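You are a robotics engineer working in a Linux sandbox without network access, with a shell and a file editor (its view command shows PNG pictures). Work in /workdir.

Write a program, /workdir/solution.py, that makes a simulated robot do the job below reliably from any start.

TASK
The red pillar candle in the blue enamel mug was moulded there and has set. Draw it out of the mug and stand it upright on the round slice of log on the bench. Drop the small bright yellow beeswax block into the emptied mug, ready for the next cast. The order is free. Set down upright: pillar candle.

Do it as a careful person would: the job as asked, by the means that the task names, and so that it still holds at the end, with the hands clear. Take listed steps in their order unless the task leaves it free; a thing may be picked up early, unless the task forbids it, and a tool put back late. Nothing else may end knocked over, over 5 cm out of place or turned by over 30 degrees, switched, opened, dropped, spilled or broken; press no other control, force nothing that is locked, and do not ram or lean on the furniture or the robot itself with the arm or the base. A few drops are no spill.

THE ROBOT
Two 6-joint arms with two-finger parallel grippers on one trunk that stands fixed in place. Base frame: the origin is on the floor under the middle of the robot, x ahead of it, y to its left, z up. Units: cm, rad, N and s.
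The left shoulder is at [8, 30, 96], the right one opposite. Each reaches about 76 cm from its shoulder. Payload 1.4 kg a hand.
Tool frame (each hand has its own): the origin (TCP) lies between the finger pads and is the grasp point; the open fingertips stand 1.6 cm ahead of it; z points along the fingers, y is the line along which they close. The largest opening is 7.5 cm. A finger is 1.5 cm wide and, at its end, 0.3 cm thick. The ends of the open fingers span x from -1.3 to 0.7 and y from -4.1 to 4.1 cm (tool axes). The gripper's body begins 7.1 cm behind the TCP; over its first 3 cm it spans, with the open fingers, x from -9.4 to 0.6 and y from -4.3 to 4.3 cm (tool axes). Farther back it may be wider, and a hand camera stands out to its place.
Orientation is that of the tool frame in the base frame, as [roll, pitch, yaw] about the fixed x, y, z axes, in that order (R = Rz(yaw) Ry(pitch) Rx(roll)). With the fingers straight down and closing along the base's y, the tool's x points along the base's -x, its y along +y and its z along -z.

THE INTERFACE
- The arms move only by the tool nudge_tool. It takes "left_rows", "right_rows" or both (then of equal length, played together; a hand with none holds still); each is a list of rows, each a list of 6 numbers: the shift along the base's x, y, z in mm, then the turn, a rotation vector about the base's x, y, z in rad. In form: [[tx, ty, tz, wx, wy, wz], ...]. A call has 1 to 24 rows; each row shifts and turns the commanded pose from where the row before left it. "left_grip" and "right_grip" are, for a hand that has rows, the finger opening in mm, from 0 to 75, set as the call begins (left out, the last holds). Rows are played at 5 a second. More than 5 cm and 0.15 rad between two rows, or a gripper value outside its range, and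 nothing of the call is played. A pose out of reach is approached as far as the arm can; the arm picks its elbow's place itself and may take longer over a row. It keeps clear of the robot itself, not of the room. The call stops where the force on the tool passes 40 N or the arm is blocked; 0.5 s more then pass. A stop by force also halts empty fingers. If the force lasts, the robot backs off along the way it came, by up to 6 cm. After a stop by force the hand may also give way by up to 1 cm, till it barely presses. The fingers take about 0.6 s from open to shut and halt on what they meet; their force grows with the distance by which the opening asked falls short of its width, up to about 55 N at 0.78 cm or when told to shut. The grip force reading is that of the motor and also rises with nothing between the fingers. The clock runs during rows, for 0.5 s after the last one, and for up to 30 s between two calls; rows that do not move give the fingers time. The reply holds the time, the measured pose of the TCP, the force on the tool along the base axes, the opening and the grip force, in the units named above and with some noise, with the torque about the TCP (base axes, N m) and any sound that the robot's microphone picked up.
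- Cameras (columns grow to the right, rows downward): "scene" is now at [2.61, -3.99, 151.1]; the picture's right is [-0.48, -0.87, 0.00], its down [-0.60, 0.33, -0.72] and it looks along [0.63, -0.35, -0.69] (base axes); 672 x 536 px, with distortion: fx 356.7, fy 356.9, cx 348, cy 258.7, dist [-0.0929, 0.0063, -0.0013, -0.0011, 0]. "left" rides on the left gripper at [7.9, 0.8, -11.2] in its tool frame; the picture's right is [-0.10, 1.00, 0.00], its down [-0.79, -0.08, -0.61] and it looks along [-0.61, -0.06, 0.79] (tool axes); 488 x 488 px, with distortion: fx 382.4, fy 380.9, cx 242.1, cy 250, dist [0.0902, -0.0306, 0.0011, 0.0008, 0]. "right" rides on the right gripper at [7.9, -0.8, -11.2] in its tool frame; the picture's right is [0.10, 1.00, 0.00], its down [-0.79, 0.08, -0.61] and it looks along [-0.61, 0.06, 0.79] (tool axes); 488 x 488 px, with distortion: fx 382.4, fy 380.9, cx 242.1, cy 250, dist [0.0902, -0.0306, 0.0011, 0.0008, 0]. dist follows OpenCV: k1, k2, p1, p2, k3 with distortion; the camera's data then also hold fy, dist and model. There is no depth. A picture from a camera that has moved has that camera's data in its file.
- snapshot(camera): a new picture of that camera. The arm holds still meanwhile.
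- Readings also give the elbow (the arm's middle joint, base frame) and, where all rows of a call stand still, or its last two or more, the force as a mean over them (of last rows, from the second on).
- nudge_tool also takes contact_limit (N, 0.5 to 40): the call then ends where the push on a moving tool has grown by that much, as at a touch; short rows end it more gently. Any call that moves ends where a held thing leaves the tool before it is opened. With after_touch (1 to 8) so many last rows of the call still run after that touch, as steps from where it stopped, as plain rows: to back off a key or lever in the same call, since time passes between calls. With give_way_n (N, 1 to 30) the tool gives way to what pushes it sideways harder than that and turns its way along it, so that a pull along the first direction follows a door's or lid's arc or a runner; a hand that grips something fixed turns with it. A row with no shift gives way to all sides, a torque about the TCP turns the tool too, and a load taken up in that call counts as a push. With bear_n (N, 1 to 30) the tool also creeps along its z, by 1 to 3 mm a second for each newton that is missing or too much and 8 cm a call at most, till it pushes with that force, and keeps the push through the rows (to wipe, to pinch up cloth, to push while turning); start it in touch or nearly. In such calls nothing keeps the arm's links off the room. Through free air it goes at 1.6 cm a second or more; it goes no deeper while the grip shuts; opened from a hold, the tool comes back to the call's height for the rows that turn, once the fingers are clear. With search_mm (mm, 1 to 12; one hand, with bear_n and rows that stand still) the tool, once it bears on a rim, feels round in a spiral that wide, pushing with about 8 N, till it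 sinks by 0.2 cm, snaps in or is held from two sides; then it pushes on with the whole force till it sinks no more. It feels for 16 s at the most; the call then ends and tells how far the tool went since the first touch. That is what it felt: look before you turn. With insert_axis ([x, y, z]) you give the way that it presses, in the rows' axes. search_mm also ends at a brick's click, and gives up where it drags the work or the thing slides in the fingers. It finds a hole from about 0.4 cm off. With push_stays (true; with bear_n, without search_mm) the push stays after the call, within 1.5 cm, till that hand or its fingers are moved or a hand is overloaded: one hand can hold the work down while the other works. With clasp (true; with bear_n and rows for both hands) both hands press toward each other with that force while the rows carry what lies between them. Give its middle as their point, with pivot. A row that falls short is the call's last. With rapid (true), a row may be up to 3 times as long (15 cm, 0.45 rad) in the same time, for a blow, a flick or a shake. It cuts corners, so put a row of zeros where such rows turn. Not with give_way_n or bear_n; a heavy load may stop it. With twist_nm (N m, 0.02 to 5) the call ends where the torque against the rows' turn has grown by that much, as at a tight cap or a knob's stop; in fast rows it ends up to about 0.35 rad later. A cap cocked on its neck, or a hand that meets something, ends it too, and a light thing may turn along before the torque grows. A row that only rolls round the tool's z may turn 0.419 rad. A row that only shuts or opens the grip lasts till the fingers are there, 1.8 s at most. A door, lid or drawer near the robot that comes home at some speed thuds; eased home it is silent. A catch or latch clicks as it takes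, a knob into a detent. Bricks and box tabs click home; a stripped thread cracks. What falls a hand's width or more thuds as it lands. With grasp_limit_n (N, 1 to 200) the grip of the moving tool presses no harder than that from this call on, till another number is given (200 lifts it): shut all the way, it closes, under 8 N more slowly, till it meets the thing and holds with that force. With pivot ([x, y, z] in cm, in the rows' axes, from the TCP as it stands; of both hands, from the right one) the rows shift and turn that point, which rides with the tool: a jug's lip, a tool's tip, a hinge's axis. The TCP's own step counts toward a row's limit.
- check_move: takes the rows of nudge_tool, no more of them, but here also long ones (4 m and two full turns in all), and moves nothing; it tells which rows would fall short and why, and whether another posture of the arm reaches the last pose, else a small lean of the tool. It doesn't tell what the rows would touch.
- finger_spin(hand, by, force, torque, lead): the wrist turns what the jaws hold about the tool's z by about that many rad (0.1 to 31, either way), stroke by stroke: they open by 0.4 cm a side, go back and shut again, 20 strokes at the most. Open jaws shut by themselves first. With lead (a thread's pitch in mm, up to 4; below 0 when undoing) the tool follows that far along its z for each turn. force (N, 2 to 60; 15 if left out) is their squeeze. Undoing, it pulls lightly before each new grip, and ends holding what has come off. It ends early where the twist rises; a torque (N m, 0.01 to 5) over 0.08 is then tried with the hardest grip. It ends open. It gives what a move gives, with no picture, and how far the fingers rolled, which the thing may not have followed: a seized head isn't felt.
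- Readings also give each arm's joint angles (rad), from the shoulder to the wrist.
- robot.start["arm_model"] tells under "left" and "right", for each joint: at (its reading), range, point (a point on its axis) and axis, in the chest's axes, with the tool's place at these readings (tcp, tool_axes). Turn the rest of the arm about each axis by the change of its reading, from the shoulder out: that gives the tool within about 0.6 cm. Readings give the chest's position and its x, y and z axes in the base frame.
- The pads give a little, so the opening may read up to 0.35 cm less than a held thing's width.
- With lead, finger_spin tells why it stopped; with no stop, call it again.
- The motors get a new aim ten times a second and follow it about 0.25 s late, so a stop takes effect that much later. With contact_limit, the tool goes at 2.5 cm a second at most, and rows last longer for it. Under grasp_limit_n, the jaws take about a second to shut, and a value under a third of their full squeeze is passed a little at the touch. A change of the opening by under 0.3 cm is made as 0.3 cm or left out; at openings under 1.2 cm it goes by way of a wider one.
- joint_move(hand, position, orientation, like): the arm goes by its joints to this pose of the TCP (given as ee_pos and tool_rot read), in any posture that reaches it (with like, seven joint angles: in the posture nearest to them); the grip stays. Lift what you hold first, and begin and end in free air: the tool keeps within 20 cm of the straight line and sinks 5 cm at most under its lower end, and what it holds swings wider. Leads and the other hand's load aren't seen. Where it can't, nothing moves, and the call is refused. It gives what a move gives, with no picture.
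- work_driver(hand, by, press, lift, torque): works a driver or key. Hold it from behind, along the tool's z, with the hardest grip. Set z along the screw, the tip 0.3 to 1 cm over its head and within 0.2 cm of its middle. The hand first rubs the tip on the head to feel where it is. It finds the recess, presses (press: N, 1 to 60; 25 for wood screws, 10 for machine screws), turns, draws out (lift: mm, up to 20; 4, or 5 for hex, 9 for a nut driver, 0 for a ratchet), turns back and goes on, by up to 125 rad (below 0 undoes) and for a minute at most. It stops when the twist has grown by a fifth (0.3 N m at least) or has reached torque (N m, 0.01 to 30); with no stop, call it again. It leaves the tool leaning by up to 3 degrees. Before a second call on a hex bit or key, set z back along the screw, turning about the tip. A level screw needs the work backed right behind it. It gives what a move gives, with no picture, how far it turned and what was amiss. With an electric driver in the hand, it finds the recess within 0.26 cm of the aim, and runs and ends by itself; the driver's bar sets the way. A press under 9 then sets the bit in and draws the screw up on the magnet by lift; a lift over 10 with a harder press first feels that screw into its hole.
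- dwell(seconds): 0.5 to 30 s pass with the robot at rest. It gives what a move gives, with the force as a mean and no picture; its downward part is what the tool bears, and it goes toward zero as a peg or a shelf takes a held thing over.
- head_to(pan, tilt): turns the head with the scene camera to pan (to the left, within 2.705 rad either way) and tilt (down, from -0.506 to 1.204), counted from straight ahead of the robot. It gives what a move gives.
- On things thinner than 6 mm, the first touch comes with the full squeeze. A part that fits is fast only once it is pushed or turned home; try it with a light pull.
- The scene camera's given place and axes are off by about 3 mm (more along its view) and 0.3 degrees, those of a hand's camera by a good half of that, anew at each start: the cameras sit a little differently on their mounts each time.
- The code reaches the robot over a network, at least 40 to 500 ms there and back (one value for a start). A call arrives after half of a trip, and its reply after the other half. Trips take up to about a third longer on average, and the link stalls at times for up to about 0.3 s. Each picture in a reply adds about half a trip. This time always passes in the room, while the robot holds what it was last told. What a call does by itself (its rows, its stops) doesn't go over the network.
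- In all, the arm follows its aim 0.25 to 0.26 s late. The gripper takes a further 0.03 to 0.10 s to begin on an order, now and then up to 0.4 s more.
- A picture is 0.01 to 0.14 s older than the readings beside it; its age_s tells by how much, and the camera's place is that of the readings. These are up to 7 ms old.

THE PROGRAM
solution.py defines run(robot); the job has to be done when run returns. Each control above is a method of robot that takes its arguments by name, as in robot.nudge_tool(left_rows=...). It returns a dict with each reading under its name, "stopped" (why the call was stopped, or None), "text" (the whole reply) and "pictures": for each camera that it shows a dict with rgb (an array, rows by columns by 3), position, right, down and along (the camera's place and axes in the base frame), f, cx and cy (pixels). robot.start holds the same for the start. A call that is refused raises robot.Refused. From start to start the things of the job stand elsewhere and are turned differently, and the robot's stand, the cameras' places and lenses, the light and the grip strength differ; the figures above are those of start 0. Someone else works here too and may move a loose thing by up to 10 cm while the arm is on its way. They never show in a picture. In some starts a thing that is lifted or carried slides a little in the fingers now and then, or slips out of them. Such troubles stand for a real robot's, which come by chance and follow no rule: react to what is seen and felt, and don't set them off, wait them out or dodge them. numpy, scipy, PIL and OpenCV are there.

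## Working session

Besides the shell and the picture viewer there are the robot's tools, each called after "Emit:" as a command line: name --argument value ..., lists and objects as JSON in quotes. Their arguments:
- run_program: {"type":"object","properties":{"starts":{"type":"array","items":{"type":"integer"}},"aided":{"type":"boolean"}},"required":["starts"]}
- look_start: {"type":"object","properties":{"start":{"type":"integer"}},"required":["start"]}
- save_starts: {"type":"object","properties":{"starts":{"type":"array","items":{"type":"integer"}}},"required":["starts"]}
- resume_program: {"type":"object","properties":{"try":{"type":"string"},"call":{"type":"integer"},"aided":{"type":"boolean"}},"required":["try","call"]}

Start 0 reads:
time: 0.0
left_ee_pos: [30.83, 30.24, 88.5]
left_tool_rot: [3.136, 0.012, -3.141]
left_force: [0.1, 0.0, 0.6]
left_wrist_torque: [0.04, -0.02, 0.01]
left_width: 7.51
left_grasp_force: 0.0
left_joint angles: [-0.005, 0.136, 0.0, 2.065, 0.929, 1.576, -0.005]
left_elbow: [11.58, 30.0, 122.22]
right_ee_pos: [30.48, -30.16, 88.41]
right_tool_rot: [-3.135, -0.002, -3.138]
right_force: [1.1, -0.3, -0.1]
right_wrist_torque: [0.01, -0.01, 0.01]
right_width: 7.51
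right_grasp_force: 0.1
right_joint angles: [-0.002, 0.14, 0.0, 2.066, 0.937, 1.578, -0.005]
right_elbow: [11.7, -29.99, 122.11]
chest position: [0.0, 0.0, 96.01]
chest axes: [[1.0, 0.0, 0.0], [0.0, 1.0, 0.0], [0.0, 0.0, 1.0]]
head pan, tilt: [-0.506, 0.761]
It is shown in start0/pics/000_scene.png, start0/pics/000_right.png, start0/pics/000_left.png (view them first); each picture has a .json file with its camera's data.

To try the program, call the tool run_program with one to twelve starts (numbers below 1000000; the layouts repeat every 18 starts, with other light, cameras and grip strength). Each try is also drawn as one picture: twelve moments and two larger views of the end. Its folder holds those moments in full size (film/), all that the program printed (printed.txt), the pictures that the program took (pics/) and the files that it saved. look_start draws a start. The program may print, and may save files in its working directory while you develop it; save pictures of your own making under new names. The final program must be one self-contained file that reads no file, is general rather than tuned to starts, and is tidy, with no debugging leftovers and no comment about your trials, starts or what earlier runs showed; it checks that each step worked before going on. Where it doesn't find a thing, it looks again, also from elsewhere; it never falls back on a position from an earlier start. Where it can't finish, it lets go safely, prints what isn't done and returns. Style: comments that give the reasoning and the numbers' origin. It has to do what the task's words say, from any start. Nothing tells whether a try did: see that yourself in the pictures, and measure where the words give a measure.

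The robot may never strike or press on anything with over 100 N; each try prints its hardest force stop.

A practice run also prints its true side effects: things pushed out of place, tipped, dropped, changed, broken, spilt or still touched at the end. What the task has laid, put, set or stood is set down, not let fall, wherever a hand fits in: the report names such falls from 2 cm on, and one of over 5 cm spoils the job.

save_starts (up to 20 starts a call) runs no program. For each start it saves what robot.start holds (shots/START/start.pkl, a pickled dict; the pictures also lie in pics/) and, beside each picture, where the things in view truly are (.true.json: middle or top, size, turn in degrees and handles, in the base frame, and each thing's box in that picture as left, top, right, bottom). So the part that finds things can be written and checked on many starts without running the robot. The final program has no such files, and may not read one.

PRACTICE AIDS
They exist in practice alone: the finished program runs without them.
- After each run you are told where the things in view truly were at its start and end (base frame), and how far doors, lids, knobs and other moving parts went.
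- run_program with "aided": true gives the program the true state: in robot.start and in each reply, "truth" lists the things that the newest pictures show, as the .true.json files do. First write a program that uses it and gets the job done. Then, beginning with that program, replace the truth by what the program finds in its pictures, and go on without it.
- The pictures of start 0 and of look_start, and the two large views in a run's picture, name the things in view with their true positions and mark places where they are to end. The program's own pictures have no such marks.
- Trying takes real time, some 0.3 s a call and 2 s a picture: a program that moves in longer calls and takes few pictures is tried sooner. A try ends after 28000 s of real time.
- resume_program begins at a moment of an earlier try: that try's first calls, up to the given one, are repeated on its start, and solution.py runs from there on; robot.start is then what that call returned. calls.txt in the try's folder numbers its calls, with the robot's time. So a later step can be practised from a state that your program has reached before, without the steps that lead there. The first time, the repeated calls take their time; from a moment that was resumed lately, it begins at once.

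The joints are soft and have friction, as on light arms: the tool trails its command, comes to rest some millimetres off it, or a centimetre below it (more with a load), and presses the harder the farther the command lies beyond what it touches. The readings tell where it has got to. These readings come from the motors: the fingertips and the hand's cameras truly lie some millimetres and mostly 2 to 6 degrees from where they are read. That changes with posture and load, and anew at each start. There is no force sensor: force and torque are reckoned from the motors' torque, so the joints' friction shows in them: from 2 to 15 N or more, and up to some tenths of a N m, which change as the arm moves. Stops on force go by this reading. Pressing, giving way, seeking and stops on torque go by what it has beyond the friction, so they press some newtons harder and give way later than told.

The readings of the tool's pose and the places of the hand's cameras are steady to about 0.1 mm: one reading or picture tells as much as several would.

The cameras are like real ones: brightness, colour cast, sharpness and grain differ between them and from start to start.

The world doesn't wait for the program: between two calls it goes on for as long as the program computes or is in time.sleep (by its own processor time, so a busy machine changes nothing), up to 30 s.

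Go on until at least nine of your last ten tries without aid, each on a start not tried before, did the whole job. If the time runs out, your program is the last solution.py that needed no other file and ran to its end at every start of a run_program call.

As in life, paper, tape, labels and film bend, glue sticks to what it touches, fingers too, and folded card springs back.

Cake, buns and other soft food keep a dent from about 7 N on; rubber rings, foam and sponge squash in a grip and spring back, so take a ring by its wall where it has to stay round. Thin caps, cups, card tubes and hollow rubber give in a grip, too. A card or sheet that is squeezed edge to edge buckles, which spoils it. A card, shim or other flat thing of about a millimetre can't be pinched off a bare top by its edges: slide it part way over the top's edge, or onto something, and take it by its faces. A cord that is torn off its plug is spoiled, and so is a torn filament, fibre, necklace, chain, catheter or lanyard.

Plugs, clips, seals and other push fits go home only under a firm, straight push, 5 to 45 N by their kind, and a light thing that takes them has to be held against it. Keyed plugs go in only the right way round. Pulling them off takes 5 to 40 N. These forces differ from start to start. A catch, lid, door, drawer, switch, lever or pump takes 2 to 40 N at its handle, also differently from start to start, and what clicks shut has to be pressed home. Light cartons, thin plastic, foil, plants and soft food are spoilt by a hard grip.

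```bash
cd /workdir; ls -laR . | head -50; cat start0/pics/*.json; nproc; free -g; python3 -V; python3 -c "import cv2, scipy, numpy; print(cv2.__version__, scipy.__version__, numpy.__version__)"
```

```text
.:
total 16
drwxr-xr-x  4 agent agent 4096 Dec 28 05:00 .
drwxr-xr-x 22 root  root  4096 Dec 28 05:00 ..
drwxr-xr-x  2 agent agent 4096 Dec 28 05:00 pics
drwxr-xr-x  3 agent agent 4096 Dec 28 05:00 start0

./pics:
total 8
drwxr-xr-x 2 agent agent 4096 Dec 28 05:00 .
drwxr-xr-x 4 agent agent 4096 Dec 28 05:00 ..

./start0:
total 12
drwxr-xr-x 3 agent agent 4096 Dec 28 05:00 .
drwxr-xr-x 4 agent agent 4096 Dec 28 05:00 ..
drwxr-xr-x 2 agent agent 4096 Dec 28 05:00 pics

./start0/pics:
total 1108
drwxr-xr-x 2 agent agent   4096 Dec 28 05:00 .
drwxr-xr-x 3 agent agent   4096 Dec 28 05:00 ..
-rw-r--r-- 1 agent agent    272 Jan  1  1970 000_left.json
-rw-r--r-- 1 agent agent 295821 Jan  1  1970 000_left.png
-rw-r--r-- 1 agent agent    273 Jan  1  1970 000_right.json
-rw-r--r-- 1 agent agent 315483 Jan  1  1970 000_right.png
-rw-r--r-- 1 agent agent    275 Jan  1  1970 000_scene.json
-rw-r--r-- 1 agent agent 492717 Jan  1  1970 000_scene.png
{"position": [22.74, 30.99, 99.79], "right": [0.0986, 0.9951, 0.0066], "down": [0.7785, -0.0813, 0.6225], "along": [0.62, -0.0562, -0.7827], "f": 382.4, "cx": 242.1, "cy": 250.0, "fy": 380.9, "dist": [0.0902, -0.0306, 0.0011, 0.0008, 0], "model": "radial", "age_s": 0.099}{"position": [22.75, -30.85, 99.62], "right": [-0.0997, 0.995, -0.0061], "down": [0.7879, 0.0827, 0.6102], "along": [0.6076, 0.056, -0.7922], "f": 382.4, "cx": 242.1, "cy": 250.0, "fy": 380.9, "dist": [0.0902, -0.0306, 0.0011, 0.0008, 0], "model": "radial", "age_s": 0.116}{"position": [2.61, -3.99, 151.1], "right": [-0.4848, -0.8746, 0.0], "down": [-0.6032, 0.3344, -0.7241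], "along": [0.6333, -0.3511, -0.6897], "f": 356.7, "cx": 348.0, "cy": 258.7, "fy": 356.9, "dist": [-0.0929, 0.0063, -0.0013, -0.0011, 0], "model": "radial", "age_s": 0.095}2
               total        used        free      shared  buff/cache   available
Mem:               3           0           3           0           0           3
Swap:              0           0           0
Python 3.13.15
4.12.0 1.16.1 2.3.5
```

View /workdir/start0/pics/000_scene.png

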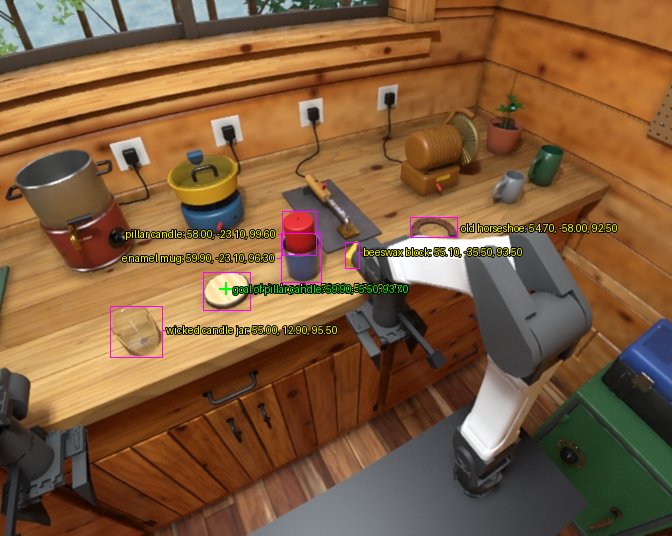

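View /workdir/start0/pics/000_right.png

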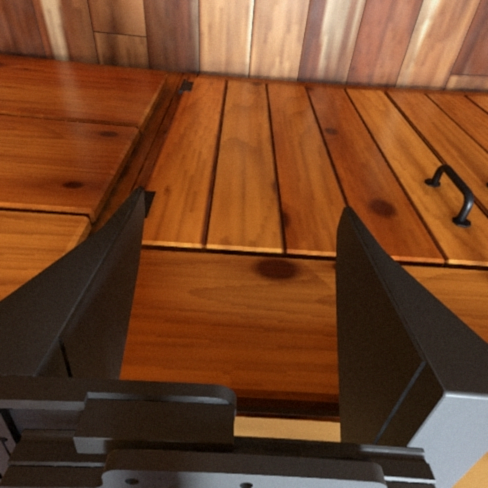

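View /workdir/start0/pics/000_left.png

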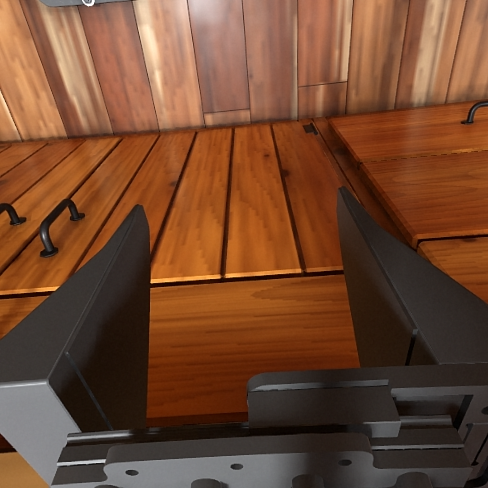

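Emit:
save_starts --starts '[0,1,2,3,4,5,6,7,8,9,10,11,12,13,14,15,16,17]'

```text
shots/0: start.pkl, pics/000_scene.true.json, pics/000_right.true.json, pics/000_left.true.json
shots/1: start.pkl, pics/000_scene.true.json, pics/000_right.true.json, pics/000_left.true.json
shots/2: start.pkl, pics/000_scene.true.json, pics/000_right.true.json, pics/000_left.true.json
shots/3: start.pkl, pics/000_scene.true.json, pics/000_right.true.json, pics/000_left.true.json
shots/4: start.pkl, pics/000_scene.true.json, pics/000_right.true.json, pics/000_left.true.json
shots/5: start.pkl, pics/000_scene.true.json, pics/000_right.true.json, pics/000_left.true.json
shots/6: start.pkl, pics/000_scene.true.json, pics/000_right.true.json, pics/000_left.true.json
shots/7: start.pkl, pics/000_scene.true.json, pics/000_right.true.json, pics/000_left.true.json
shots/8: start.pkl, pics/000_scene.true.json, pics/000_right.true.json, pics/000_left.true.json
shots/9: start.pkl, pics/000_scene.true.json, pics/000_right.true.json, pics/000_left.true.json
shots/10: start.pkl, pics/000_scene.true.json, pics/000_right.true.json, pics/000_left.true.json
shots/11: start.pkl, pics/000_scene.true.json, pics/000_right.true.json, pics/000_left.true.json
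shots/12: start.pkl, pics/000_scene.true.json, pics/000_right.true.json, pics/000_left.true.json
shots/13: start.pkl, pics/000_scene.true.json, pics/000_right.true.json, pics/000_left.true.json
shots/14: start.pkl, pics/000_scene.true.json, pics/000_right.true.json, pics/000_left.true.json
shots/15: start.pkl, pics/000_scene.true.json, pics/000_right.true.json, pics/000_left.true.json
shots/16: start.pkl, pics/000_scene.true.json, pics/000_right.true.json, pics/000_left.true.json
shots/17: start.pkl, pics/000_scene.true.json, pics/000_right.true.json, pics/000_left.true.json
```

Emit:
look_start --start 1

```text
time: 0.0
left_ee_pos: [39.54, 29.8, 88.77]
left_tool_rot: [-3.136, -0.007, 3.133]
left_force: [-0.3, -0.4, 0.9]
left_wrist_torque: [-0.01, -0.02, -0.03]
left_width: 7.51
left_grasp_force: 0.1
left_joint angles: [0.003, 0.464, 0.0, 1.621, 1.063, 1.566, -0.005]
left_elbow: [19.8, 29.9, 119.6]
right_ee_pos: [39.69, -30.01, 88.45]
right_tool_rot: [3.134, 0.0, 3.141]
right_force: [-0.5, -0.2, -0.1]
right_wrist_torque: [-0.01, 0.02, 0.03]
right_width: 7.51
right_grasp_force: 0.2
right_joint angles: [-0.003, 0.468, 0.0, 1.628, 1.045, 1.564, -0.003]
right_elbow: [19.9, -30.01, 119.61]
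chest position: [-0.01, -0.02, 95.99]
chest axes: [[1.0, 0.0, 0.0], [0.0, 1.0, 0.0], [0.0, 0.0, 1.0]]
head pan, tilt: [0.239, 0.576]
pictures: runs/002_start1/pics/000_scene.png, runs/002_start1/pics/000_right.png, runs/002_start1/pics/000_left.png
```

```bash
cd /workdir; cat shots/0/pics/000_scene.true.json; echo; python3 -c "
import pickle
d=pickle.load(open('shots/0/start.pkl','rb'))
for k,v in d.items():
    if k=='pictures':
        for c,p in v.items(): print(c,{a:(b if a!='rgb' else b.shape) for a,b in p.items()})
    else: print(k,repr(v))
"
```

```text
{"time_s": 0.0, "things": [{"name": "pillar candle", "centre": [58.0, -23.1, 99.6], "size": [6.4, 6.4, 14.0], "yaw": -90.0, "tilt": 0, "foot_top_z": [92.6, 106.6], "box": [282, 211, 316, 255]}, {"name": "plain log slice", "centre": [59.9, -5.5, 92.7], "size": [10.0, 10.0, 1.4], "yaw": 13.0, "tilt": 0, "foot_top_z": [92.0, 93.4], "box": [203, 272, 250, 310]}, {"name": "beeswax block", "centre": [55.1, -35.5, 93.5], "size": [6.0, 3.6, 3.0], "yaw": -56.0, "tilt": 0, "foot_top_z": [92.0, 95.0], "box": [345, 242, 359, 268]}, {"name": "enamel mug", "centre": [59.9, -23.1, 96.3], "size": [12.1, 8.2, 8.5], "yaw": 0.0, "tilt": 0, "foot_top_z": [92.0, 100.5], "handles": [[65.2, -23.1, 96.8]], "box": [281, 233, 321, 282]}, {"name": "wicked candle jar", "centre": [55.0, 12.9, 95.5], "size": [7.0, 7.0, 7.0], "yaw": -90.0, "tilt": 0, "foot_top_z": [92.0, 99.0], "box": [110, 306, 162, 357]}, {"name": "old horseshoe", "centre": [54.7, -58.0, 92.5], "size": [11.8, 10.2, 1.0], "yaw": -90.0, "tilt": 0, "foot_top_z": [92.0, 93.0], "box": [410, 217, 457, 237]}]}
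stopped None
text 'time: 0.0\nleft_ee_pos: [30.83, 30.24, 88.5]\nleft_tool_rot: [3.136, 0.012, -3.141]\nleft_force: [0.1, 0.0, 0.6]\nleft_wrist_torque: [0.04, -0.02, 0.01]\nleft_width: 7.51\nleft_grasp_force: 0.0\nleft_joint angles: [-0.005, 0.136, 0.0, 2.065, 0.929, 1.576, -0.005]\nleft_elbow: [11.58, 30.0, 122.22]\nright_ee_pos: [30.48, -30.16, 88.41]\nright_tool_rot: [-3.135, -0.002, -3.138]\nright_force: [1.1, -0.3, -0.1]\nright_wrist_torque: [0.01, -0.01, 0.01]\nright_width: 7.51\nright_grasp_force: 0.1\nright_joint angles: [-0.002, 0.14, 0.0, 2.066, 0.937, 1.578, -0.005]\nright_elbow: [11.7, -29.99, 122.11]\nchest position: [0.0, 0.0, 96.01]\nchest axes: [[1.0, 0.0, 0.0], [0.0, 1.0, 0.0], [0.0, 0.0, 1.0]]\nhead pan, tilt: [-0.506, 0.761]'
time 0.0
left_ee_pos [30.83, 30.24, 88.5]
left_tool_rot [3.136, 0.012, -3.141]
left_force [0.1, 0.0, 0.6]
left_wrist_torque [0.04, -0.02, 0.01]
left_width 7.51
left_grasp_force 0.0
left_joint angles [-0.005, 0.136, 0.0, 2.065, 0.929, 1.576, -0.005]
left_elbow [11.58, 30.0, 122.22]
right_ee_pos [30.48, -30.16, 88.41]
right_tool_rot [-3.135, -0.002, -3.138]
right_force [1.1, -0.3, -0.1]
right_wrist_torque [0.01, -0.01, 0.01]
right_width 7.51
right_grasp_force 0.1
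right_joint angles [-0.002, 0.14, 0.0, 2.066, 0.937, 1.578, -0.005]
right_elbow [11.7, -29.99, 122.11]
chest position [0.0, 0.0, 96.01]
chest axes [[1.0, 0.0, 0.0], [0.0, 1.0, 0.0], [0.0, 0.0, 1.0]]
head pan, tilt [-0.506, 0.761]
scene {'position': array([  2.61,  -3.99, 151.1 ]), 'right': array([-0.4848, -0.8746,  0.    ]), 'down': array([-0.6032,  0.3344, -0.7241]), 'along': array([ 0.6333, -0.3511, -0.6897]), 'f': 356.7, 'cx': 348.0, 'cy': 258.7, 'fy': 356.9, 'dist': array([-0.0929,  0.0063, -0.0013, -0.0011,  0.    ]), 'model': 'radial', 'age_s': 0.095, 'rgb': (536, 672, 3)}
right {'position': array([ 22.75, -30.85,  99.62]), 'right': array([-0.0997,  0.995 , -0.0061]), 'down': array([0.7879, 0.0827, 0.6102]), 'along': array([ 0.6076,  0.056 , -0.7922]), 'f': 382.4, 'cx': 242.1, 'cy': 250.0, 'fy': 380.9, 'dist': array([ 0.0902, -0.0306,  0.0011,  0.0008,  0.    ]), 'model': 'radial', 'age_s': 0.116, 'rgb': (488, 488, 3)}
left {'position': array([22.74, 30.99, 99.79]), 'right': array([0.0986, 0.9951, 0.0066]), 'down': array([ 0.7785, -0.0813,  0.6225]), 'along': array([ 0.62  , -0.0562, -0.7827]), 'f': 382.4, 'cx': 242.1, 'cy': 250.0, 'fy': 380.9, 'dist': array([ 0.0902, -0.0306,  0.0011,  0.0008,  0.    ]), 'model': 'radial', 'age_s': 0.099, 'rgb': (488, 488, 3)}
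arm_model {'left': {'at': [-0.00506, 0.13614, 0.0, 2.06403, 0.92852, 1.57638, -0.00489], 'range': [[-2.58309, 3.01942], [-1.53589, 2.05949], [0.0, 0.0], [0.03491, 3.05433], [-1.53589, 1.53589], [0.03491, 3.10669], [-2.05949, 2.05949]], 'point': [[6.0, 30.0, -4.09], [8.0, 30.01, 0.0], [8.0, 30.01, 0.0], [11.58, 30.03, 26.16], [34.92, 30.14, 16.59], [38.97, 30.17, 9.24], [35.06, 30.17, 5.66]], 'axis': [[0.0, 0.0, -1.0], [-0.0051, 1.0, 0.0], [0.0, 0.0, 0.0], [-0.0051, 1.0, 0.0], [-0.0051, 1.0, 0.0], [0.9999, 0.0051, 0.0131], [-0.013, -0.0057, 0.9999]], 'slides': [False, False, False, False, False, False, False], 'tcp': [30.83, 30.24, -7.5], 'tool_axes': [[-0.9999, -0.0001, -0.013], [-0.0002, 1.0, 0.0057], [0.013, 0.0057, -0.9999]]}, 'right': {'at': [-0.00122, 0.13963, 0.0, 2.06664, 0.93759, 1.57708, -0.00471], 'range': [[-2.58309, 3.01942], [-1.53589, 2.05949], [0.0, 0.0], [0.03491, 3.05433], [-1.53589, 1.53589], [0.03491, 3.10669], [-2.05949, 2.05949]], 'point': [[6.0, -30.0, -4.09], [8.0, -30.0, 0.0], [8.0, -30.0, 0.0], [11.68, -30.0, 26.14], [34.95, -30.04, 16.43], [38.88, -30.04, 9.02], [34.93, -30.06, 5.5]], 'axis': [[0.0, 0.0, 1.0], [0.0013, 1.0, 0.0], [0.0, 0.0, 0.0], [0.0013, 1.0, 0.0], [0.0013, 1.0, 0.0], [-1.0, 0.0013, 0.0025], [-0.0025, -0.0063, -1.0]], 'slides': [False, False, False, False, False, False, False], 'tcp': [30.49, -30.16, -7.59], 'tool_axes': [[-1.0, -0.0034, 0.0025], [-0.0034, 1.0, -0.0063], [-0.0025, -0.0063, -1.0]]}}
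```

View /workdir/runs/002_start1/pics/000_scene.png

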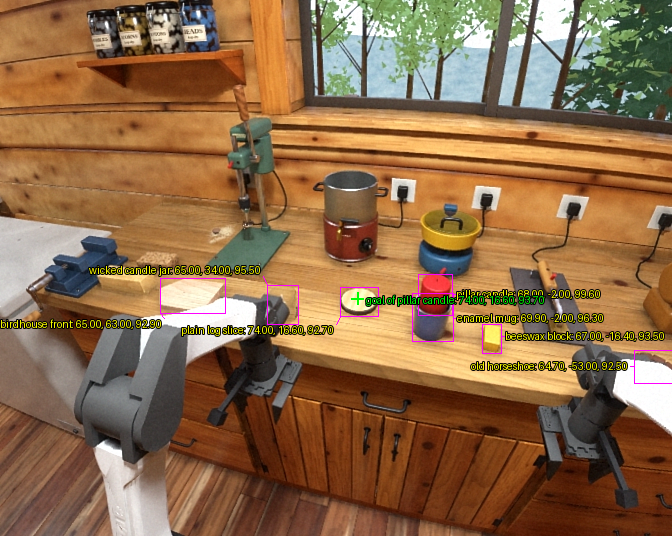

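```bash
cd /workdir; python3 -c "
import pickle,json
import numpy as np, cv2
ims=[]
for s in range(18):
    d=pickle.load(open(f'shots/{s}/start.pkl','rb'))
    t=json.load(open(f'shots/{s}/pics/000_scene.true.json'))
    print(s,d['left_ee_pos'],d['right_ee_pos'],d['head pan, tilt'],d['chest position'],d['pictures']['scene']['position'],d['pictures']['scene']['f'])
    for o in t['things']:
        print('    ',o['name'],o['centre'],o['size'],o['yaw'],o.get('handles'),o['foot_top_z'])
    ims.append(d['pictures']['scene']['rgb'])
for k in range(3):
    g=np.vstack([np.hstack(ims[k*6+r*3:k*6+r*3+3]) for r in range(2)])
    cv2.imwrite(f'pics/sheet{k}.png',g[...,::-1])
"
```

```text
0 [30.83, 30.24, 88.5] [30.48, -30.16, 88.41] [-0.506, 0.761] [0.0, 0.0, 96.01] [  2.61  -3.99 151.1 ] 356.7
     pillar candle [58.0, -23.1, 99.6] [6.4, 6.4, 14.0] -90.0 None [92.6, 106.6]
     plain log slice [59.9, -5.5, 92.7] [10.0, 10.0, 1.4] 13.0 None [92.0, 93.4]
     beeswax block [55.1, -35.5, 93.5] [6.0, 3.6, 3.0] -56.0 None [92.0, 95.0]
     enamel mug [59.9, -23.1, 96.3] [12.1, 8.2, 8.5] 0.0 [[65.2, -23.1, 96.8]] [92.0, 100.5]
     wicked candle jar [55.0, 12.9, 95.5] [7.0, 7.0, 7.0] -90.0 None [92.0, 99.0]
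     old horseshoe [54.7, -58.0, 92.5] [11.8, 10.2, 1.0] -90.0 None [92.0, 93.0]
1 [39.54, 29.8, 88.77] [39.69, -30.01, 88.45] [0.239, 0.576] [-0.01, -0.02, 95.99] [  4.05   2.12 152.7 ] 351.4
     pillar candle [68.0, -2.0, 99.6] [6.4, 6.4, 14.0] -90.0 None [92.6, 106.6]
     plain log slice [74.0, 16.6, 92.7] [10.0, 10.0, 1.4] 1.0 None [92.0, 93.4]
     beeswax block [67.0, -16.4, 93.5] [6.0, 3.6, 3.0] -6.0 None [92.0, 95.0]
     wicked candle jar [65.0, 34.0, 95.5] [7.0, 7.0, 7.0] -90.0 None [92.0, 99.0]
     old horseshoe [64.7, -53.0, 92.5] [11.8, 10.2, 1.0] -90.0 None [92.0, 93.0]
     enamel mug [69.9, -2.0, 96.3] [12.1, 8.2, 8.5] 0.0 [[75.2, -2.0, 96.8]] [92.0, 100.5]
     birdhouse front [65.0, 63.0, 92.9] [12.0, 17.0, 1.8] 2.0 None [92.0, 93.8]
2 [39.81, 30.15, 88.51] [39.65, -29.79, 88.44] [0.161, 0.923] [-0.0, -0.0, 95.99] [  2.73   1.19 149.83] 369.9
     pillar candle [66.3, -7.0, 99.6] [6.4, 6.4, 14.0] -90.0 None [92.6, 106.6]
     plain log slice [69.4, 11.8, 92.7] [10.0, 10.0, 1.4] 158.0 None [92.0, 93.4]
     beeswax block [60.9, -15.8, 93.5] [6.0, 3.6, 3.0] -175.0 None [92.0, 95.0]
     wicked candle jar [63.3, 29.0, 95.5] [7.0, 7.0, 7.0] -90.0 None [92.0, 99.0]
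     beeswax block [68.5, -22.1, 73.0] [6.0, 3.6, 3.0] -94.0 None [71.5, 74.5]
     enamel mug [68.2, -7.0, 96.3] [12.1, 8.2, 8.5] 0.0 [[73.5, -7.0, 96.8]] [92.0, 100.5]
     birdhouse front [60.0, 63.0, 92.9] [12.0, 17.0, 1.8] 2.0 None [92.0, 93.8]
     electric branding iron [79.2, -33.0, 95.6] [25.6, 6.0, 5.6] 0.0 None [92.8, 98.4]Traceback (most recent call last):
  File "<string>", line 10, in <module>
    print('    ',o['name'],o['centre'],o['size'],o['yaw'],o.get('handles'),o['foot_top_z'])
                                       ~^^^^^^^^
KeyError: 'size'
```

View /workdir/pics/sheet0.png

```text
The path /workdir/pics/sheet0.png does not exist. Please provide a valid path.
```

```bash
cd /workdir; python3 -c "
import pickle,json
import numpy as np, cv2
ims=[]
for s in range(18):
    d=pickle.load(open(f'shots/{s}/start.pkl','rb'))
    t=json.load(open(f'shots/{s}/pics/000_scene.true.json'))
    print(s,d['left_ee_pos'],d['right_ee_pos'],d['head pan, tilt'],d['pictures']['scene']['position'],d['pictures']['scene']['f'])
    for o in t['things']:
        print('    ',o['name'],o.get('centre'),o.get('size') if s<0 else '',o.get('yaw'),o.get('handles') or '', o if 'size' not in o else '')
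    ims.append(d['pictures']['scene']['rgb'])
for k in range(3):
    g=np.vstack([np.hstack(ims[k*6+r*3:k*6+r*3+3]) for r in range(2)])
    cv2.imwrite(f'pics/sheet{k}.png',g[...,::-1])
"
```

```text
0 [30.83, 30.24, 88.5] [30.48, -30.16, 88.41] [-0.506, 0.761] [  2.61  -3.99 151.1 ] 356.7
     pillar candle [58.0, -23.1, 99.6]  -90.0  
     plain log slice [59.9, -5.5, 92.7]  13.0  
     beeswax block [55.1, -35.5, 93.5]  -56.0  
     enamel mug [59.9, -23.1, 96.3]  0.0 [[65.2, -23.1, 96.8]] 
     wicked candle jar [55.0, 12.9, 95.5]  -90.0  
     old horseshoe [54.7, -58.0, 92.5]  -90.0  
1 [39.54, 29.8, 88.77] [39.69, -30.01, 88.45] [0.239, 0.576] [  4.05   2.12 152.7 ] 351.4
     pillar candle [68.0, -2.0, 99.6]  -90.0  
     plain log slice [74.0, 16.6, 92.7]  1.0  
     beeswax block [67.0, -16.4, 93.5]  -6.0  
     wicked candle jar [65.0, 34.0, 95.5]  -90.0  
     old horseshoe [64.7, -53.0, 92.5]  -90.0  
     enamel mug [69.9, -2.0, 96.3]  0.0 [[75.2, -2.0, 96.8]] 
     birdhouse front [65.0, 63.0, 92.9]  2.0  
2 [39.81, 30.15, 88.51] [39.65, -29.79, 88.44] [0.161, 0.923] [  2.73   1.19 149.83] 369.9
     pillar candle [66.3, -7.0, 99.6]  -90.0  
     plain log slice [69.4, 11.8, 92.7]  158.0  
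     beeswax block [60.9, -15.8, 93.5]  -175.0  
     wicked candle jar [63.3, 29.0, 95.5]  -90.0  
     beeswax block [68.5, -22.1, 73.0]  -94.0  
     enamel mug [68.2, -7.0, 96.3]  0.0 [[73.5, -7.0, 96.8]] 
     birdhouse front [60.0, 63.0, 92.9]  2.0  
     electric branding iron [79.2, -33.0, 95.6]  0.0  
     craft drawer [73.3, 6.0, 74.5]  None [[49.6, 6.0, 76.7]] {'name': 'craft drawer', 'centre': [73.3, 6.0, 74.5], 'handles': [[49.6, 6.0, 76.7]], 'moves': 'slides', 'axis': [-1.0, 0.0, 0.0], 'now': 0.0, 'shut_open': [0.0, 42.0], 'box': [190, 233, 541, 311]}
     branding iron switch [82.0, -33.0, 99.4]  None [[81.7, -33.0, 100.0]] {'name': 'branding iron switch', 'centre': [82.0, -33.0, 99.4], 'handles': [[81.7, -33.0, 100.0]], 'moves': 'turns', 'axis': [0.0, 1.0, 0.0], 'pivot': [82.5, -33.0, 98.4], 'now': -0.0, 'shut_open': [0.0, 50.0], 'box': [543, 135, 550, 142]}
3 [39.79, 29.92, 88.54] [39.75, -30.29, 88.45] [-0.019, 0.712] [  3.84  -0.17 151.51] 384.2
     pillar candle [68.0, 4.6, 99.6]  -90.0  
     plain log slice [63.7, 16.9, 92.7]  -124.0  
     beeswax block [59.7, -23.1, 93.5]  43.0  
     wicked candle jar [65.0, 40.6, 95.5]  -90.0  
     enamel mug [69.9, 4.6, 96.3]  0.0 [[75.2, 4.6, 96.8]] 
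4 [39.74, 30.08, 88.58] [39.79, -30.31, 88.43] [0.18, 0.843] [  3.13   1.39 150.44] 340.1
     pillar candle [70.4, -7.0, 99.6]  -90.0  
     plain log slice [58.8, 9.8, 92.7]  -162.0  
     beeswax block [59.0, -12.6, 93.5]  -173.0  
     wicked candle jar [67.4, 29.0, 95.5]  -90.0  
     beeswax block [68.6, 32.0, 73.0]  -98.0  
     beeswax block [68.5, 23.1, 73.0]  -100.0  
     beeswax block [68.5, -22.1, 73.0]  -94.0  
     beeswax block [68.5, 41.1, 73.0]  -100.0  
     birdhouse front [60.0, 63.0, 92.9]  2.0  
     enamel mug [72.3, -7.0, 96.3]  0.0 [[77.6, -7.0, 96.8]] 
     electric branding iron [79.2, -33.0, 95.6]  0.0  
     craft drawer [73.3, 6.0, 74.5]  None [[49.6, 6.0, 76.7]] {'name': 'craft drawer', 'centre': [73.3, 6.0, 74.5], 'handles': [[49.6, 6.0, 76.7]], 'moves': 'slides', 'axis': [-1.0, 0.0, 0.0], 'now': 0.0, 'shut_open': [0.0, 42.0], 'box': [206, 264, 531, 340]}
5 [39.77, 29.87, 88.46] [39.71, -29.75, 88.42] [-0.442, 0.859] [  2.42  -3.32 150.31] 339.1
     pillar candle [63.0, -21.9, 99.6]  -90.0  
     plain log slice [66.1, -0.7, 92.7]  32.0  
     beeswax block [54.4, -36.8, 93.5]  -105.0  
     enamel mug [64.9, -21.9, 96.3]  0.0 [[70.2, -21.9, 96.8]] 
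     wicked candle jar [60.0, 14.1, 95.5]  -90.0  
     beeswax block [68.5, -27.1, 73.0]  -94.0  
     beeswax block [68.6, 27.0, 73.0]  -98.0  
     beeswax block [68.5, 36.1, 73.0]  -100.0  
     beeswax block [68.4, -18.2, 73.0]  -90.0  
     beeswax block [68.5, 18.1, 73.0]  -100.0  
     electric branding iron [79.2, -38.0, 95.6]  0.0  
6 [39.75, 29.94, 88.61] [39.75, -30.08, 88.45] [-0.19, 0.52] [  4.29  -1.72 153.21] 349.1
     pillar candle [63.0, -10.7, 99.6]  -90.0  
     plain log slice [67.3, 8.7, 92.7]  163.0  
     beeswax block [57.1, -34.3, 93.5]  131.0  
     wicked candle jar [60.0, 25.3, 95.5]  -90.0  
     enamel mug [64.9, -10.7, 96.3]  0.0 [[70.2, -10.7, 96.8]] 
     craft drawer [73.3, 11.0, 74.5]  None [[49.6, 11.0, 76.7]] {'name': 'craft drawer', 'centre': [73.3, 11.0, 74.5], 'handles': [[49.6, 11.0, 76.7]], 'moves': 'slides', 'axis': [-1.0, 0.0, 0.0], 'now': 0.0, 'shut_open': [0.0, 42.0], 'box': [49, 393, 434, 501]}
     electric branding iron [79.2, -28.0, 95.6]  0.0  
     birdhouse front [60.0, 68.0, 92.9]  2.0  
7 [39.75, 29.96, 88.55] [39.66, -30.1, 88.47] [-0.037, 0.606] [  4.22  -0.32 152.44] 394.7
     pillar candle [63.0, -12.3, 99.6]  -90.0  
     plain log slice [59.4, 3.8, 92.7]  -24.0  
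     beeswax block [58.5, -34.0, 93.5]  51.0  
     wicked candle jar [60.0, 23.7, 95.5]  -90.0  
     enamel mug [64.9, -12.3, 96.3]  0.0 [[70.2, -12.3, 96.8]] 
     beeswax block [68.5, 28.1, 73.0]  -100.0  
     beeswax block [68.6, 37.0, 73.0]  -98.0  
     beeswax block [68.3, 19.2, 73.0]  -97.0  
     craft drawer [73.3, 11.0, 74.5]  None [[49.6, 11.0, 76.7]] {'name': 'craft drawer', 'centre': [73.3, 11.0, 74.5], 'handles': [[49.6, 11.0, 76.7]], 'moves': 'slides', 'axis': [-1.0, 0.0, 0.0], 'now': 0.0, 'shut_open': [0.0, 42.0], 'box': [85, 390, 484, 445]}
     electric branding iron [79.2, -28.0, 95.6]  0.0  
     birdhouse front [60.0, 68.0, 92.9]  2.0  
     branding iron switch [82.0, -28.0, 99.4]  None [[81.7, -28.0, 100.0]] {'name': 'branding iron switch', 'centre': [82.0, -28.0, 99.4], 'handles': [[81.7, -28.0, 100.0]], 'moves': 'turns', 'axis': [0.0, 1.0, 0.0], 'pivot': [82.5, -28.0, 98.4], 'now': -0.0, 'shut_open': [0.0, 50.0], 'box': [449, 250, 455, 257]}
     wire wheel switch [72.0, -60.0, 95.0]  None [[71.4, -60.0, 94.7]] {'name': 'wire wheel switch', 'centre': [72.0, -60.0, 95.0], 'handles': [[71.4, -60.0, 94.7]], 'moves': 'turns', 'axis': [0.0, 1.0, 0.0], 'pivot': [73.0, -60.0, 95.5], 'now': -0.0, 'shut_open': [0.0, 50.0], 'box': [586, 284, 593, 293]}
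8 [39.8, 30.16, 88.63] [39.83, -29.95, 88.47] [0.159, 0.583] [  4.17   1.41 152.63] 349.8
     pillar candle [59.2, -12.0, 99.6]  -90.0  
     plain log slice [67.9, 13.4, 92.7]  -24.0  
     beeswax block [55.5, -24.1, 93.5]  80.0  
     wicked candle jar [56.2, 24.0, 95.5]  -90.0  
     enamel mug [61.1, -12.0, 96.3]  0.0 [[66.4, -12.0, 96.8]] 
     beeswax block [68.5, -27.1, 73.0]  -94.0  
     beeswax block [68.6, 27.0, 73.0]  -98.0  
     beeswax block [68.5, 36.1, 73.0]  -100.0  
     birdhouse front [60.0, 58.0, 92.9]  2.0  
     beeswax block [68.4, -18.2, 73.0]  -90.0  
     old horseshoe [59.7, -58.0, 92.5]  -90.0  
     electric branding iron [79.2, -38.0, 95.6]  0.0  
9 [39.64, 29.95, 88.45] [39.8, -29.74, 88.42] [-0.421, 0.831] [  2.63  -3.23 150.53] 359.8
     pillar candle [63.0, -18.8, 99.6]  -90.0  
     plain log slice [71.1, 3.0, 92.7]  80.0  
     beeswax block [55.7, -28.3, 93.5]  82.0  
     wicked candle jar [60.0, 17.2, 95.5]  -90.0  
     enamel mug [64.9, -18.8, 96.3]  0.0 [[70.2, -18.8, 96.8]] 
     beeswax block [68.6, 27.0, 73.0]  -98.0  
     beeswax block [68.5, 36.1, 73.0]  -100.0  
     beeswax block [68.5, 18.1, 73.0]  -100.0  
     electric branding iron [79.2, -38.0, 95.6]  0.0  
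10 [39.82, 29.85, 88.5] [39.58, -30.29, 88.42] [-0.168, 0.909] [  2.8   -1.24 149.94] 375.9
     pillar candle [63.0, -13.8, 99.6]  -90.0  
     plain log slice [60.2, 5.1, 92.7]  -35.0  
     wicked candle jar [60.0, 22.2, 95.5]  -90.0  
     enamel mug [64.9, -13.8, 96.3]  0.0 [[70.2, -13.8, 96.8]] 
     beeswax block [68.5, -22.1, 73.0]  -94.0  
     birdhouse front [60.0, 63.0, 92.9]  2.0  
     electric branding iron [79.2, -33.0, 95.6]  0.0  
     craft drawer [73.3, 6.0, 74.5]  None [[49.6, 6.0, 76.7]] {'name': 'craft drawer', 'centre': [73.3, 6.0, 74.5], 'handles': [[49.6, 6.0, 76.7]], 'moves': 'slides', 'axis': [-1.0, 0.0, 0.0], 'now': 0.0, 'shut_open': [0.0, 42.0], 'box': [82, 252, 457, 329]}
     branding iron switch [82.0, -33.0, 99.4]  None [[81.7, -33.0, 100.0]] {'name': 'branding iron switch', 'centre': [82.0, -33.0, 99.4], 'handles': [[81.7, -33.0, 100.0]], 'moves': 'turns', 'axis': [0.0, 1.0, 0.0], 'pivot': [82.5, -33.0, 98.4], 'now': -0.0, 'shut_open': [0.0, 50.0], 'box': [420, 113, 426, 121]}
11 [39.77, 30.25, 88.59] [39.82, -29.7, 88.42] [-0.14, 0.89] [  2.93  -1.06 150.08] 335.7
     pillar candle [59.0, -12.0, 99.6]  -90.0  
     plain log slice [55.6, 1.8, 92.7]  -103.0  
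     beeswax block [57.9, -28.5, 93.5]  54.0  
     wicked candle jar [56.0, 24.0, 95.5]  -90.0  
     enamel mug [60.9, -12.0, 96.3]  0.0 [[66.2, -12.0, 96.8]] 
     beeswax block [68.6, 27.0, 73.0]  -98.0  
     beeswax block [68.5, 36.1, 73.0]  -100.0  
     birdhouse front [60.0, 58.0, 92.9]  2.0  
     beeswax block [68.5, 18.1, 73.0]  -100.0  
     electric branding iron [79.2, -38.0, 95.6]  0.0  
12 [39.69, 30.33, 88.59] [39.75, -30.02, 88.49] [-0.312, 0.883] [  2.68  -2.34 150.13] 407.9
     pillar candle [63.0, -14.5, 99.6]  -90.0  
     plain log slice [70.4, 9.6, 92.7]  0.0  
     beeswax block [55.6, -39.4, 93.5]  -134.0  
     wicked candle jar [60.0, 21.5, 95.5]  -90.0  
     enamel mug [64.9, -14.5, 96.3]  0.0 [[70.2, -14.5, 96.8]] 
     beeswax block [68.6, 32.0, 73.0]  -98.0  
     beeswax block [68.5, 23.1, 73.0]  -100.0  
     beeswax block [68.5, -22.1, 73.0]  -94.0  
     beeswax block [68.5, 41.1, 73.0]  -100.0  
     electric branding iron [79.2, -33.0, 95.6]  0.0  
     branding iron switch [82.0, -33.0, 99.4]  None [[81.7, -33.0, 100.0]] {'name': 'branding iron switch', 'centre': [82.0, -33.0, 99.4], 'handles': [[81.7, -33.0, 100.0]], 'moves': 'turns', 'axis': [0.0, 1.0, 0.0], 'pivot': [82.5, -33.0, 98.4], 'now': -0.0, 'shut_open': [0.0, 50.0], 'box': [366, 109, 372, 117]}
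     craft drawer [73.3, 6.0, 74.5]  None [[49.6, 6.0, 76.7]] {'name': 'craft drawer', 'centre': [73.3, 6.0, 74.5], 'handles': [[49.6, 6.0, 76.7]], 'moves': 'slides', 'axis': [-1.0, 0.0, 0.0], 'now': 0.0, 'shut_open': [0.0, 42.0], 'box': [10, 251, 422, 381]}
13 [39.41, 29.84, 89.17] [39.79, -29.9, 88.43] [0.223, 0.859] [  2.98   1.72 150.32] 397.2
     pillar candle [68.0, 7.7, 99.6]  -90.0  
     plain log slice [65.5, 28.4, 92.7]  58.0  
     beeswax block [60.5, -4.9, 93.5]  -158.0  
     wicked candle jar [65.0, 43.7, 95.5]  -90.0  
     enamel mug [69.9, 7.7, 96.3]  0.0 [[75.2, 7.7, 96.8]] 
     birdhouse front [65.0, 63.0, 92.9]  2.0  
14 [39.74, 30.06, 88.48] [39.78, -30.0, 88.46] [0.208, 0.754] [  3.5    1.71 151.16] 370.8
     pillar candle [63.0, -8.4, 99.6]  -90.0  
     plain log slice [64.4, 11.0, 92.7]  26.0  
     beeswax block [64.5, -17.8, 93.5]  179.0  
     wicked candle jar [60.0, 27.6, 95.5]  -90.0  
     old horseshoe [59.7, -48.0, 92.5]  -90.0  
     beeswax block [68.5, 28.1, 73.0]  -100.0  
     enamel mug [64.9, -8.4, 96.3]  0.0 [[70.2, -8.4, 96.8]] 
     beeswax block [68.3, 19.2, 73.0]  -97.0  
     beeswax block [68.5, -17.1, 73.0]  -94.0  
     craft drawer [73.3, 11.0, 74.5]  None [[49.6, 11.0, 76.7]] {'name': 'craft drawer', 'centre': [73.3, 11.0, 74.5], 'handles': [[49.6, 11.0, 76.7]], 'moves': 'slides', 'axis': [-1.0, 0.0, 0.0], 'now': 0.0, 'shut_open': [0.0, 42.0], 'box': [183, 293, 544, 388]}
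     electric branding iron [79.2, -28.0, 95.6]  0.0  
     birdhouse front [60.0, 68.0, 92.9]  2.0  
     branding iron switch [82.0, -28.0, 99.4]  None [[81.7, -28.0, 100.0]] {'name': 'branding iron switch', 'centre': [82.0, -28.0, 99.4], 'handles': [[81.7, -28.0, 100.0]], 'moves': 'turns', 'axis': [0.0, 1.0, 0.0], 'pivot': [82.5, -28.0, 98.4], 'now': -0.0, 'shut_open': [0.0, 50.0], 'box': [531, 210, 538, 218]}
     wire wheel switch [72.0, -60.0, 95.0]  None [[71.4, -60.0, 94.7]] {'name': 'wire wheel switch', 'centre': [72.0, -60.0, 95.0], 'handles': [[71.4, -60.0, 94.7]], 'moves': 'turns', 'axis': [0.0, 1.0, 0.0], 'pivot': [73.0, -60.0, 95.5], 'now': -0.0, 'shut_open': [0.0, 50.0], 'box': [669, 269, 674, 279]}
15 [39.29, 29.77, 89.37] [39.79, -30.08, 88.35] [-0.178, 0.785] [  3.4   -1.43 150.9 ] 347.8
     pillar candle [63.0, -17.1, 99.6]  -90.0  
     plain log slice [59.0, -1.4, 92.7]  -65.0  
     beeswax block [57.3, -27.0, 93.5]  -142.0  
     wicked candle jar [60.0, 18.9, 95.5]  -90.0  
     enamel mug [64.9, -17.1, 96.3]  0.0 [[70.2, -17.1, 96.8]] 
     beeswax block [68.6, 32.0, 73.0]  -98.0  
     beeswax block [68.5, 23.1, 73.0]  -100.0  
     beeswax block [68.5, 41.1, 73.0]  -100.0  
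     beeswax block [68.3, 14.2, 73.0]  -97.0  
     birdhouse front [60.0, 63.0, 92.9]  2.0  
     electric branding iron [79.2, -33.0, 95.6]  0.0  
     craft drawer [73.3, 6.0, 74.5]  None [[49.6, 6.0, 76.7]] {'name': 'craft drawer', 'centre': [73.3, 6.0, 74.5], 'handles': [[49.6, 6.0, 76.7]], 'moves': 'slides', 'axis': [-1.0, 0.0, 0.0], 'now': 0.0, 'shut_open': [0.0, 42.0], 'box': [94, 295, 446, 374]}
16 [39.8, 30.07, 88.54] [39.69, -30.19, 88.46] [-0.185, 0.557] [  4.21  -1.65 152.87] 336.8
     pillar candle [63.0, -14.4, 99.6]  -90.0  
     plain log slice [67.4, 10.2, 92.7]  82.0  
     beeswax block [54.6, -33.1, 93.5]  53.0  
     wicked candle jar [60.0, 21.6, 95.5]  -90.0  
     enamel mug [64.9, -14.4, 96.3]  0.0 [[70.2, -14.4, 96.8]] 
     old horseshoe [59.7, -53.0, 92.5]  -90.0  
     beeswax block [68.5, 23.1, 73.0]  -100.0  
     beeswax block [68.5, -22.1, 73.0]  -94.0  
     beeswax block [68.4, -13.2, 73.0]  -90.0  
     birdhouse front [60.0, 63.0, 92.9]  2.0  
     electric branding iron [79.2, -33.0, 95.6]  0.0  
     craft drawer [73.3, 6.0, 74.5]  None [[49.6, 6.0, 76.7]] {'name': 'craft drawer', 'centre': [73.3, 6.0, 74.5], 'handles': [[49.6, 6.0, 76.7]], 'moves': 'slides', 'axis': [-1.0, 0.0, 0.0], 'now': 0.0, 'shut_open': [0.0, 42.0], 'box': [85, 379, 442, 468]}
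17 [39.76, 30.06, 88.53] [39.7, -30.22, 88.41] [0.007, 0.712] [3.8400e+00 6.0000e-02 1.5151e+02] 406.3
     pillar candle [72.6, -12.0, 99.6]  -90.0  
     plain log slice [70.4, 6.5, 92.7]  105.0  
     beeswax block [60.8, -30.9, 93.5]  85.0  
     wicked candle jar [69.6, 24.0, 95.5]  -90.0  
     birdhouse front [65.0, 58.0, 92.9]  2.0  
     old horseshoe [64.7, -58.0, 92.5]  -90.0  
     enamel mug [74.5, -12.0, 96.3]  0.0 [[79.8, -12.0, 96.8]] 
```

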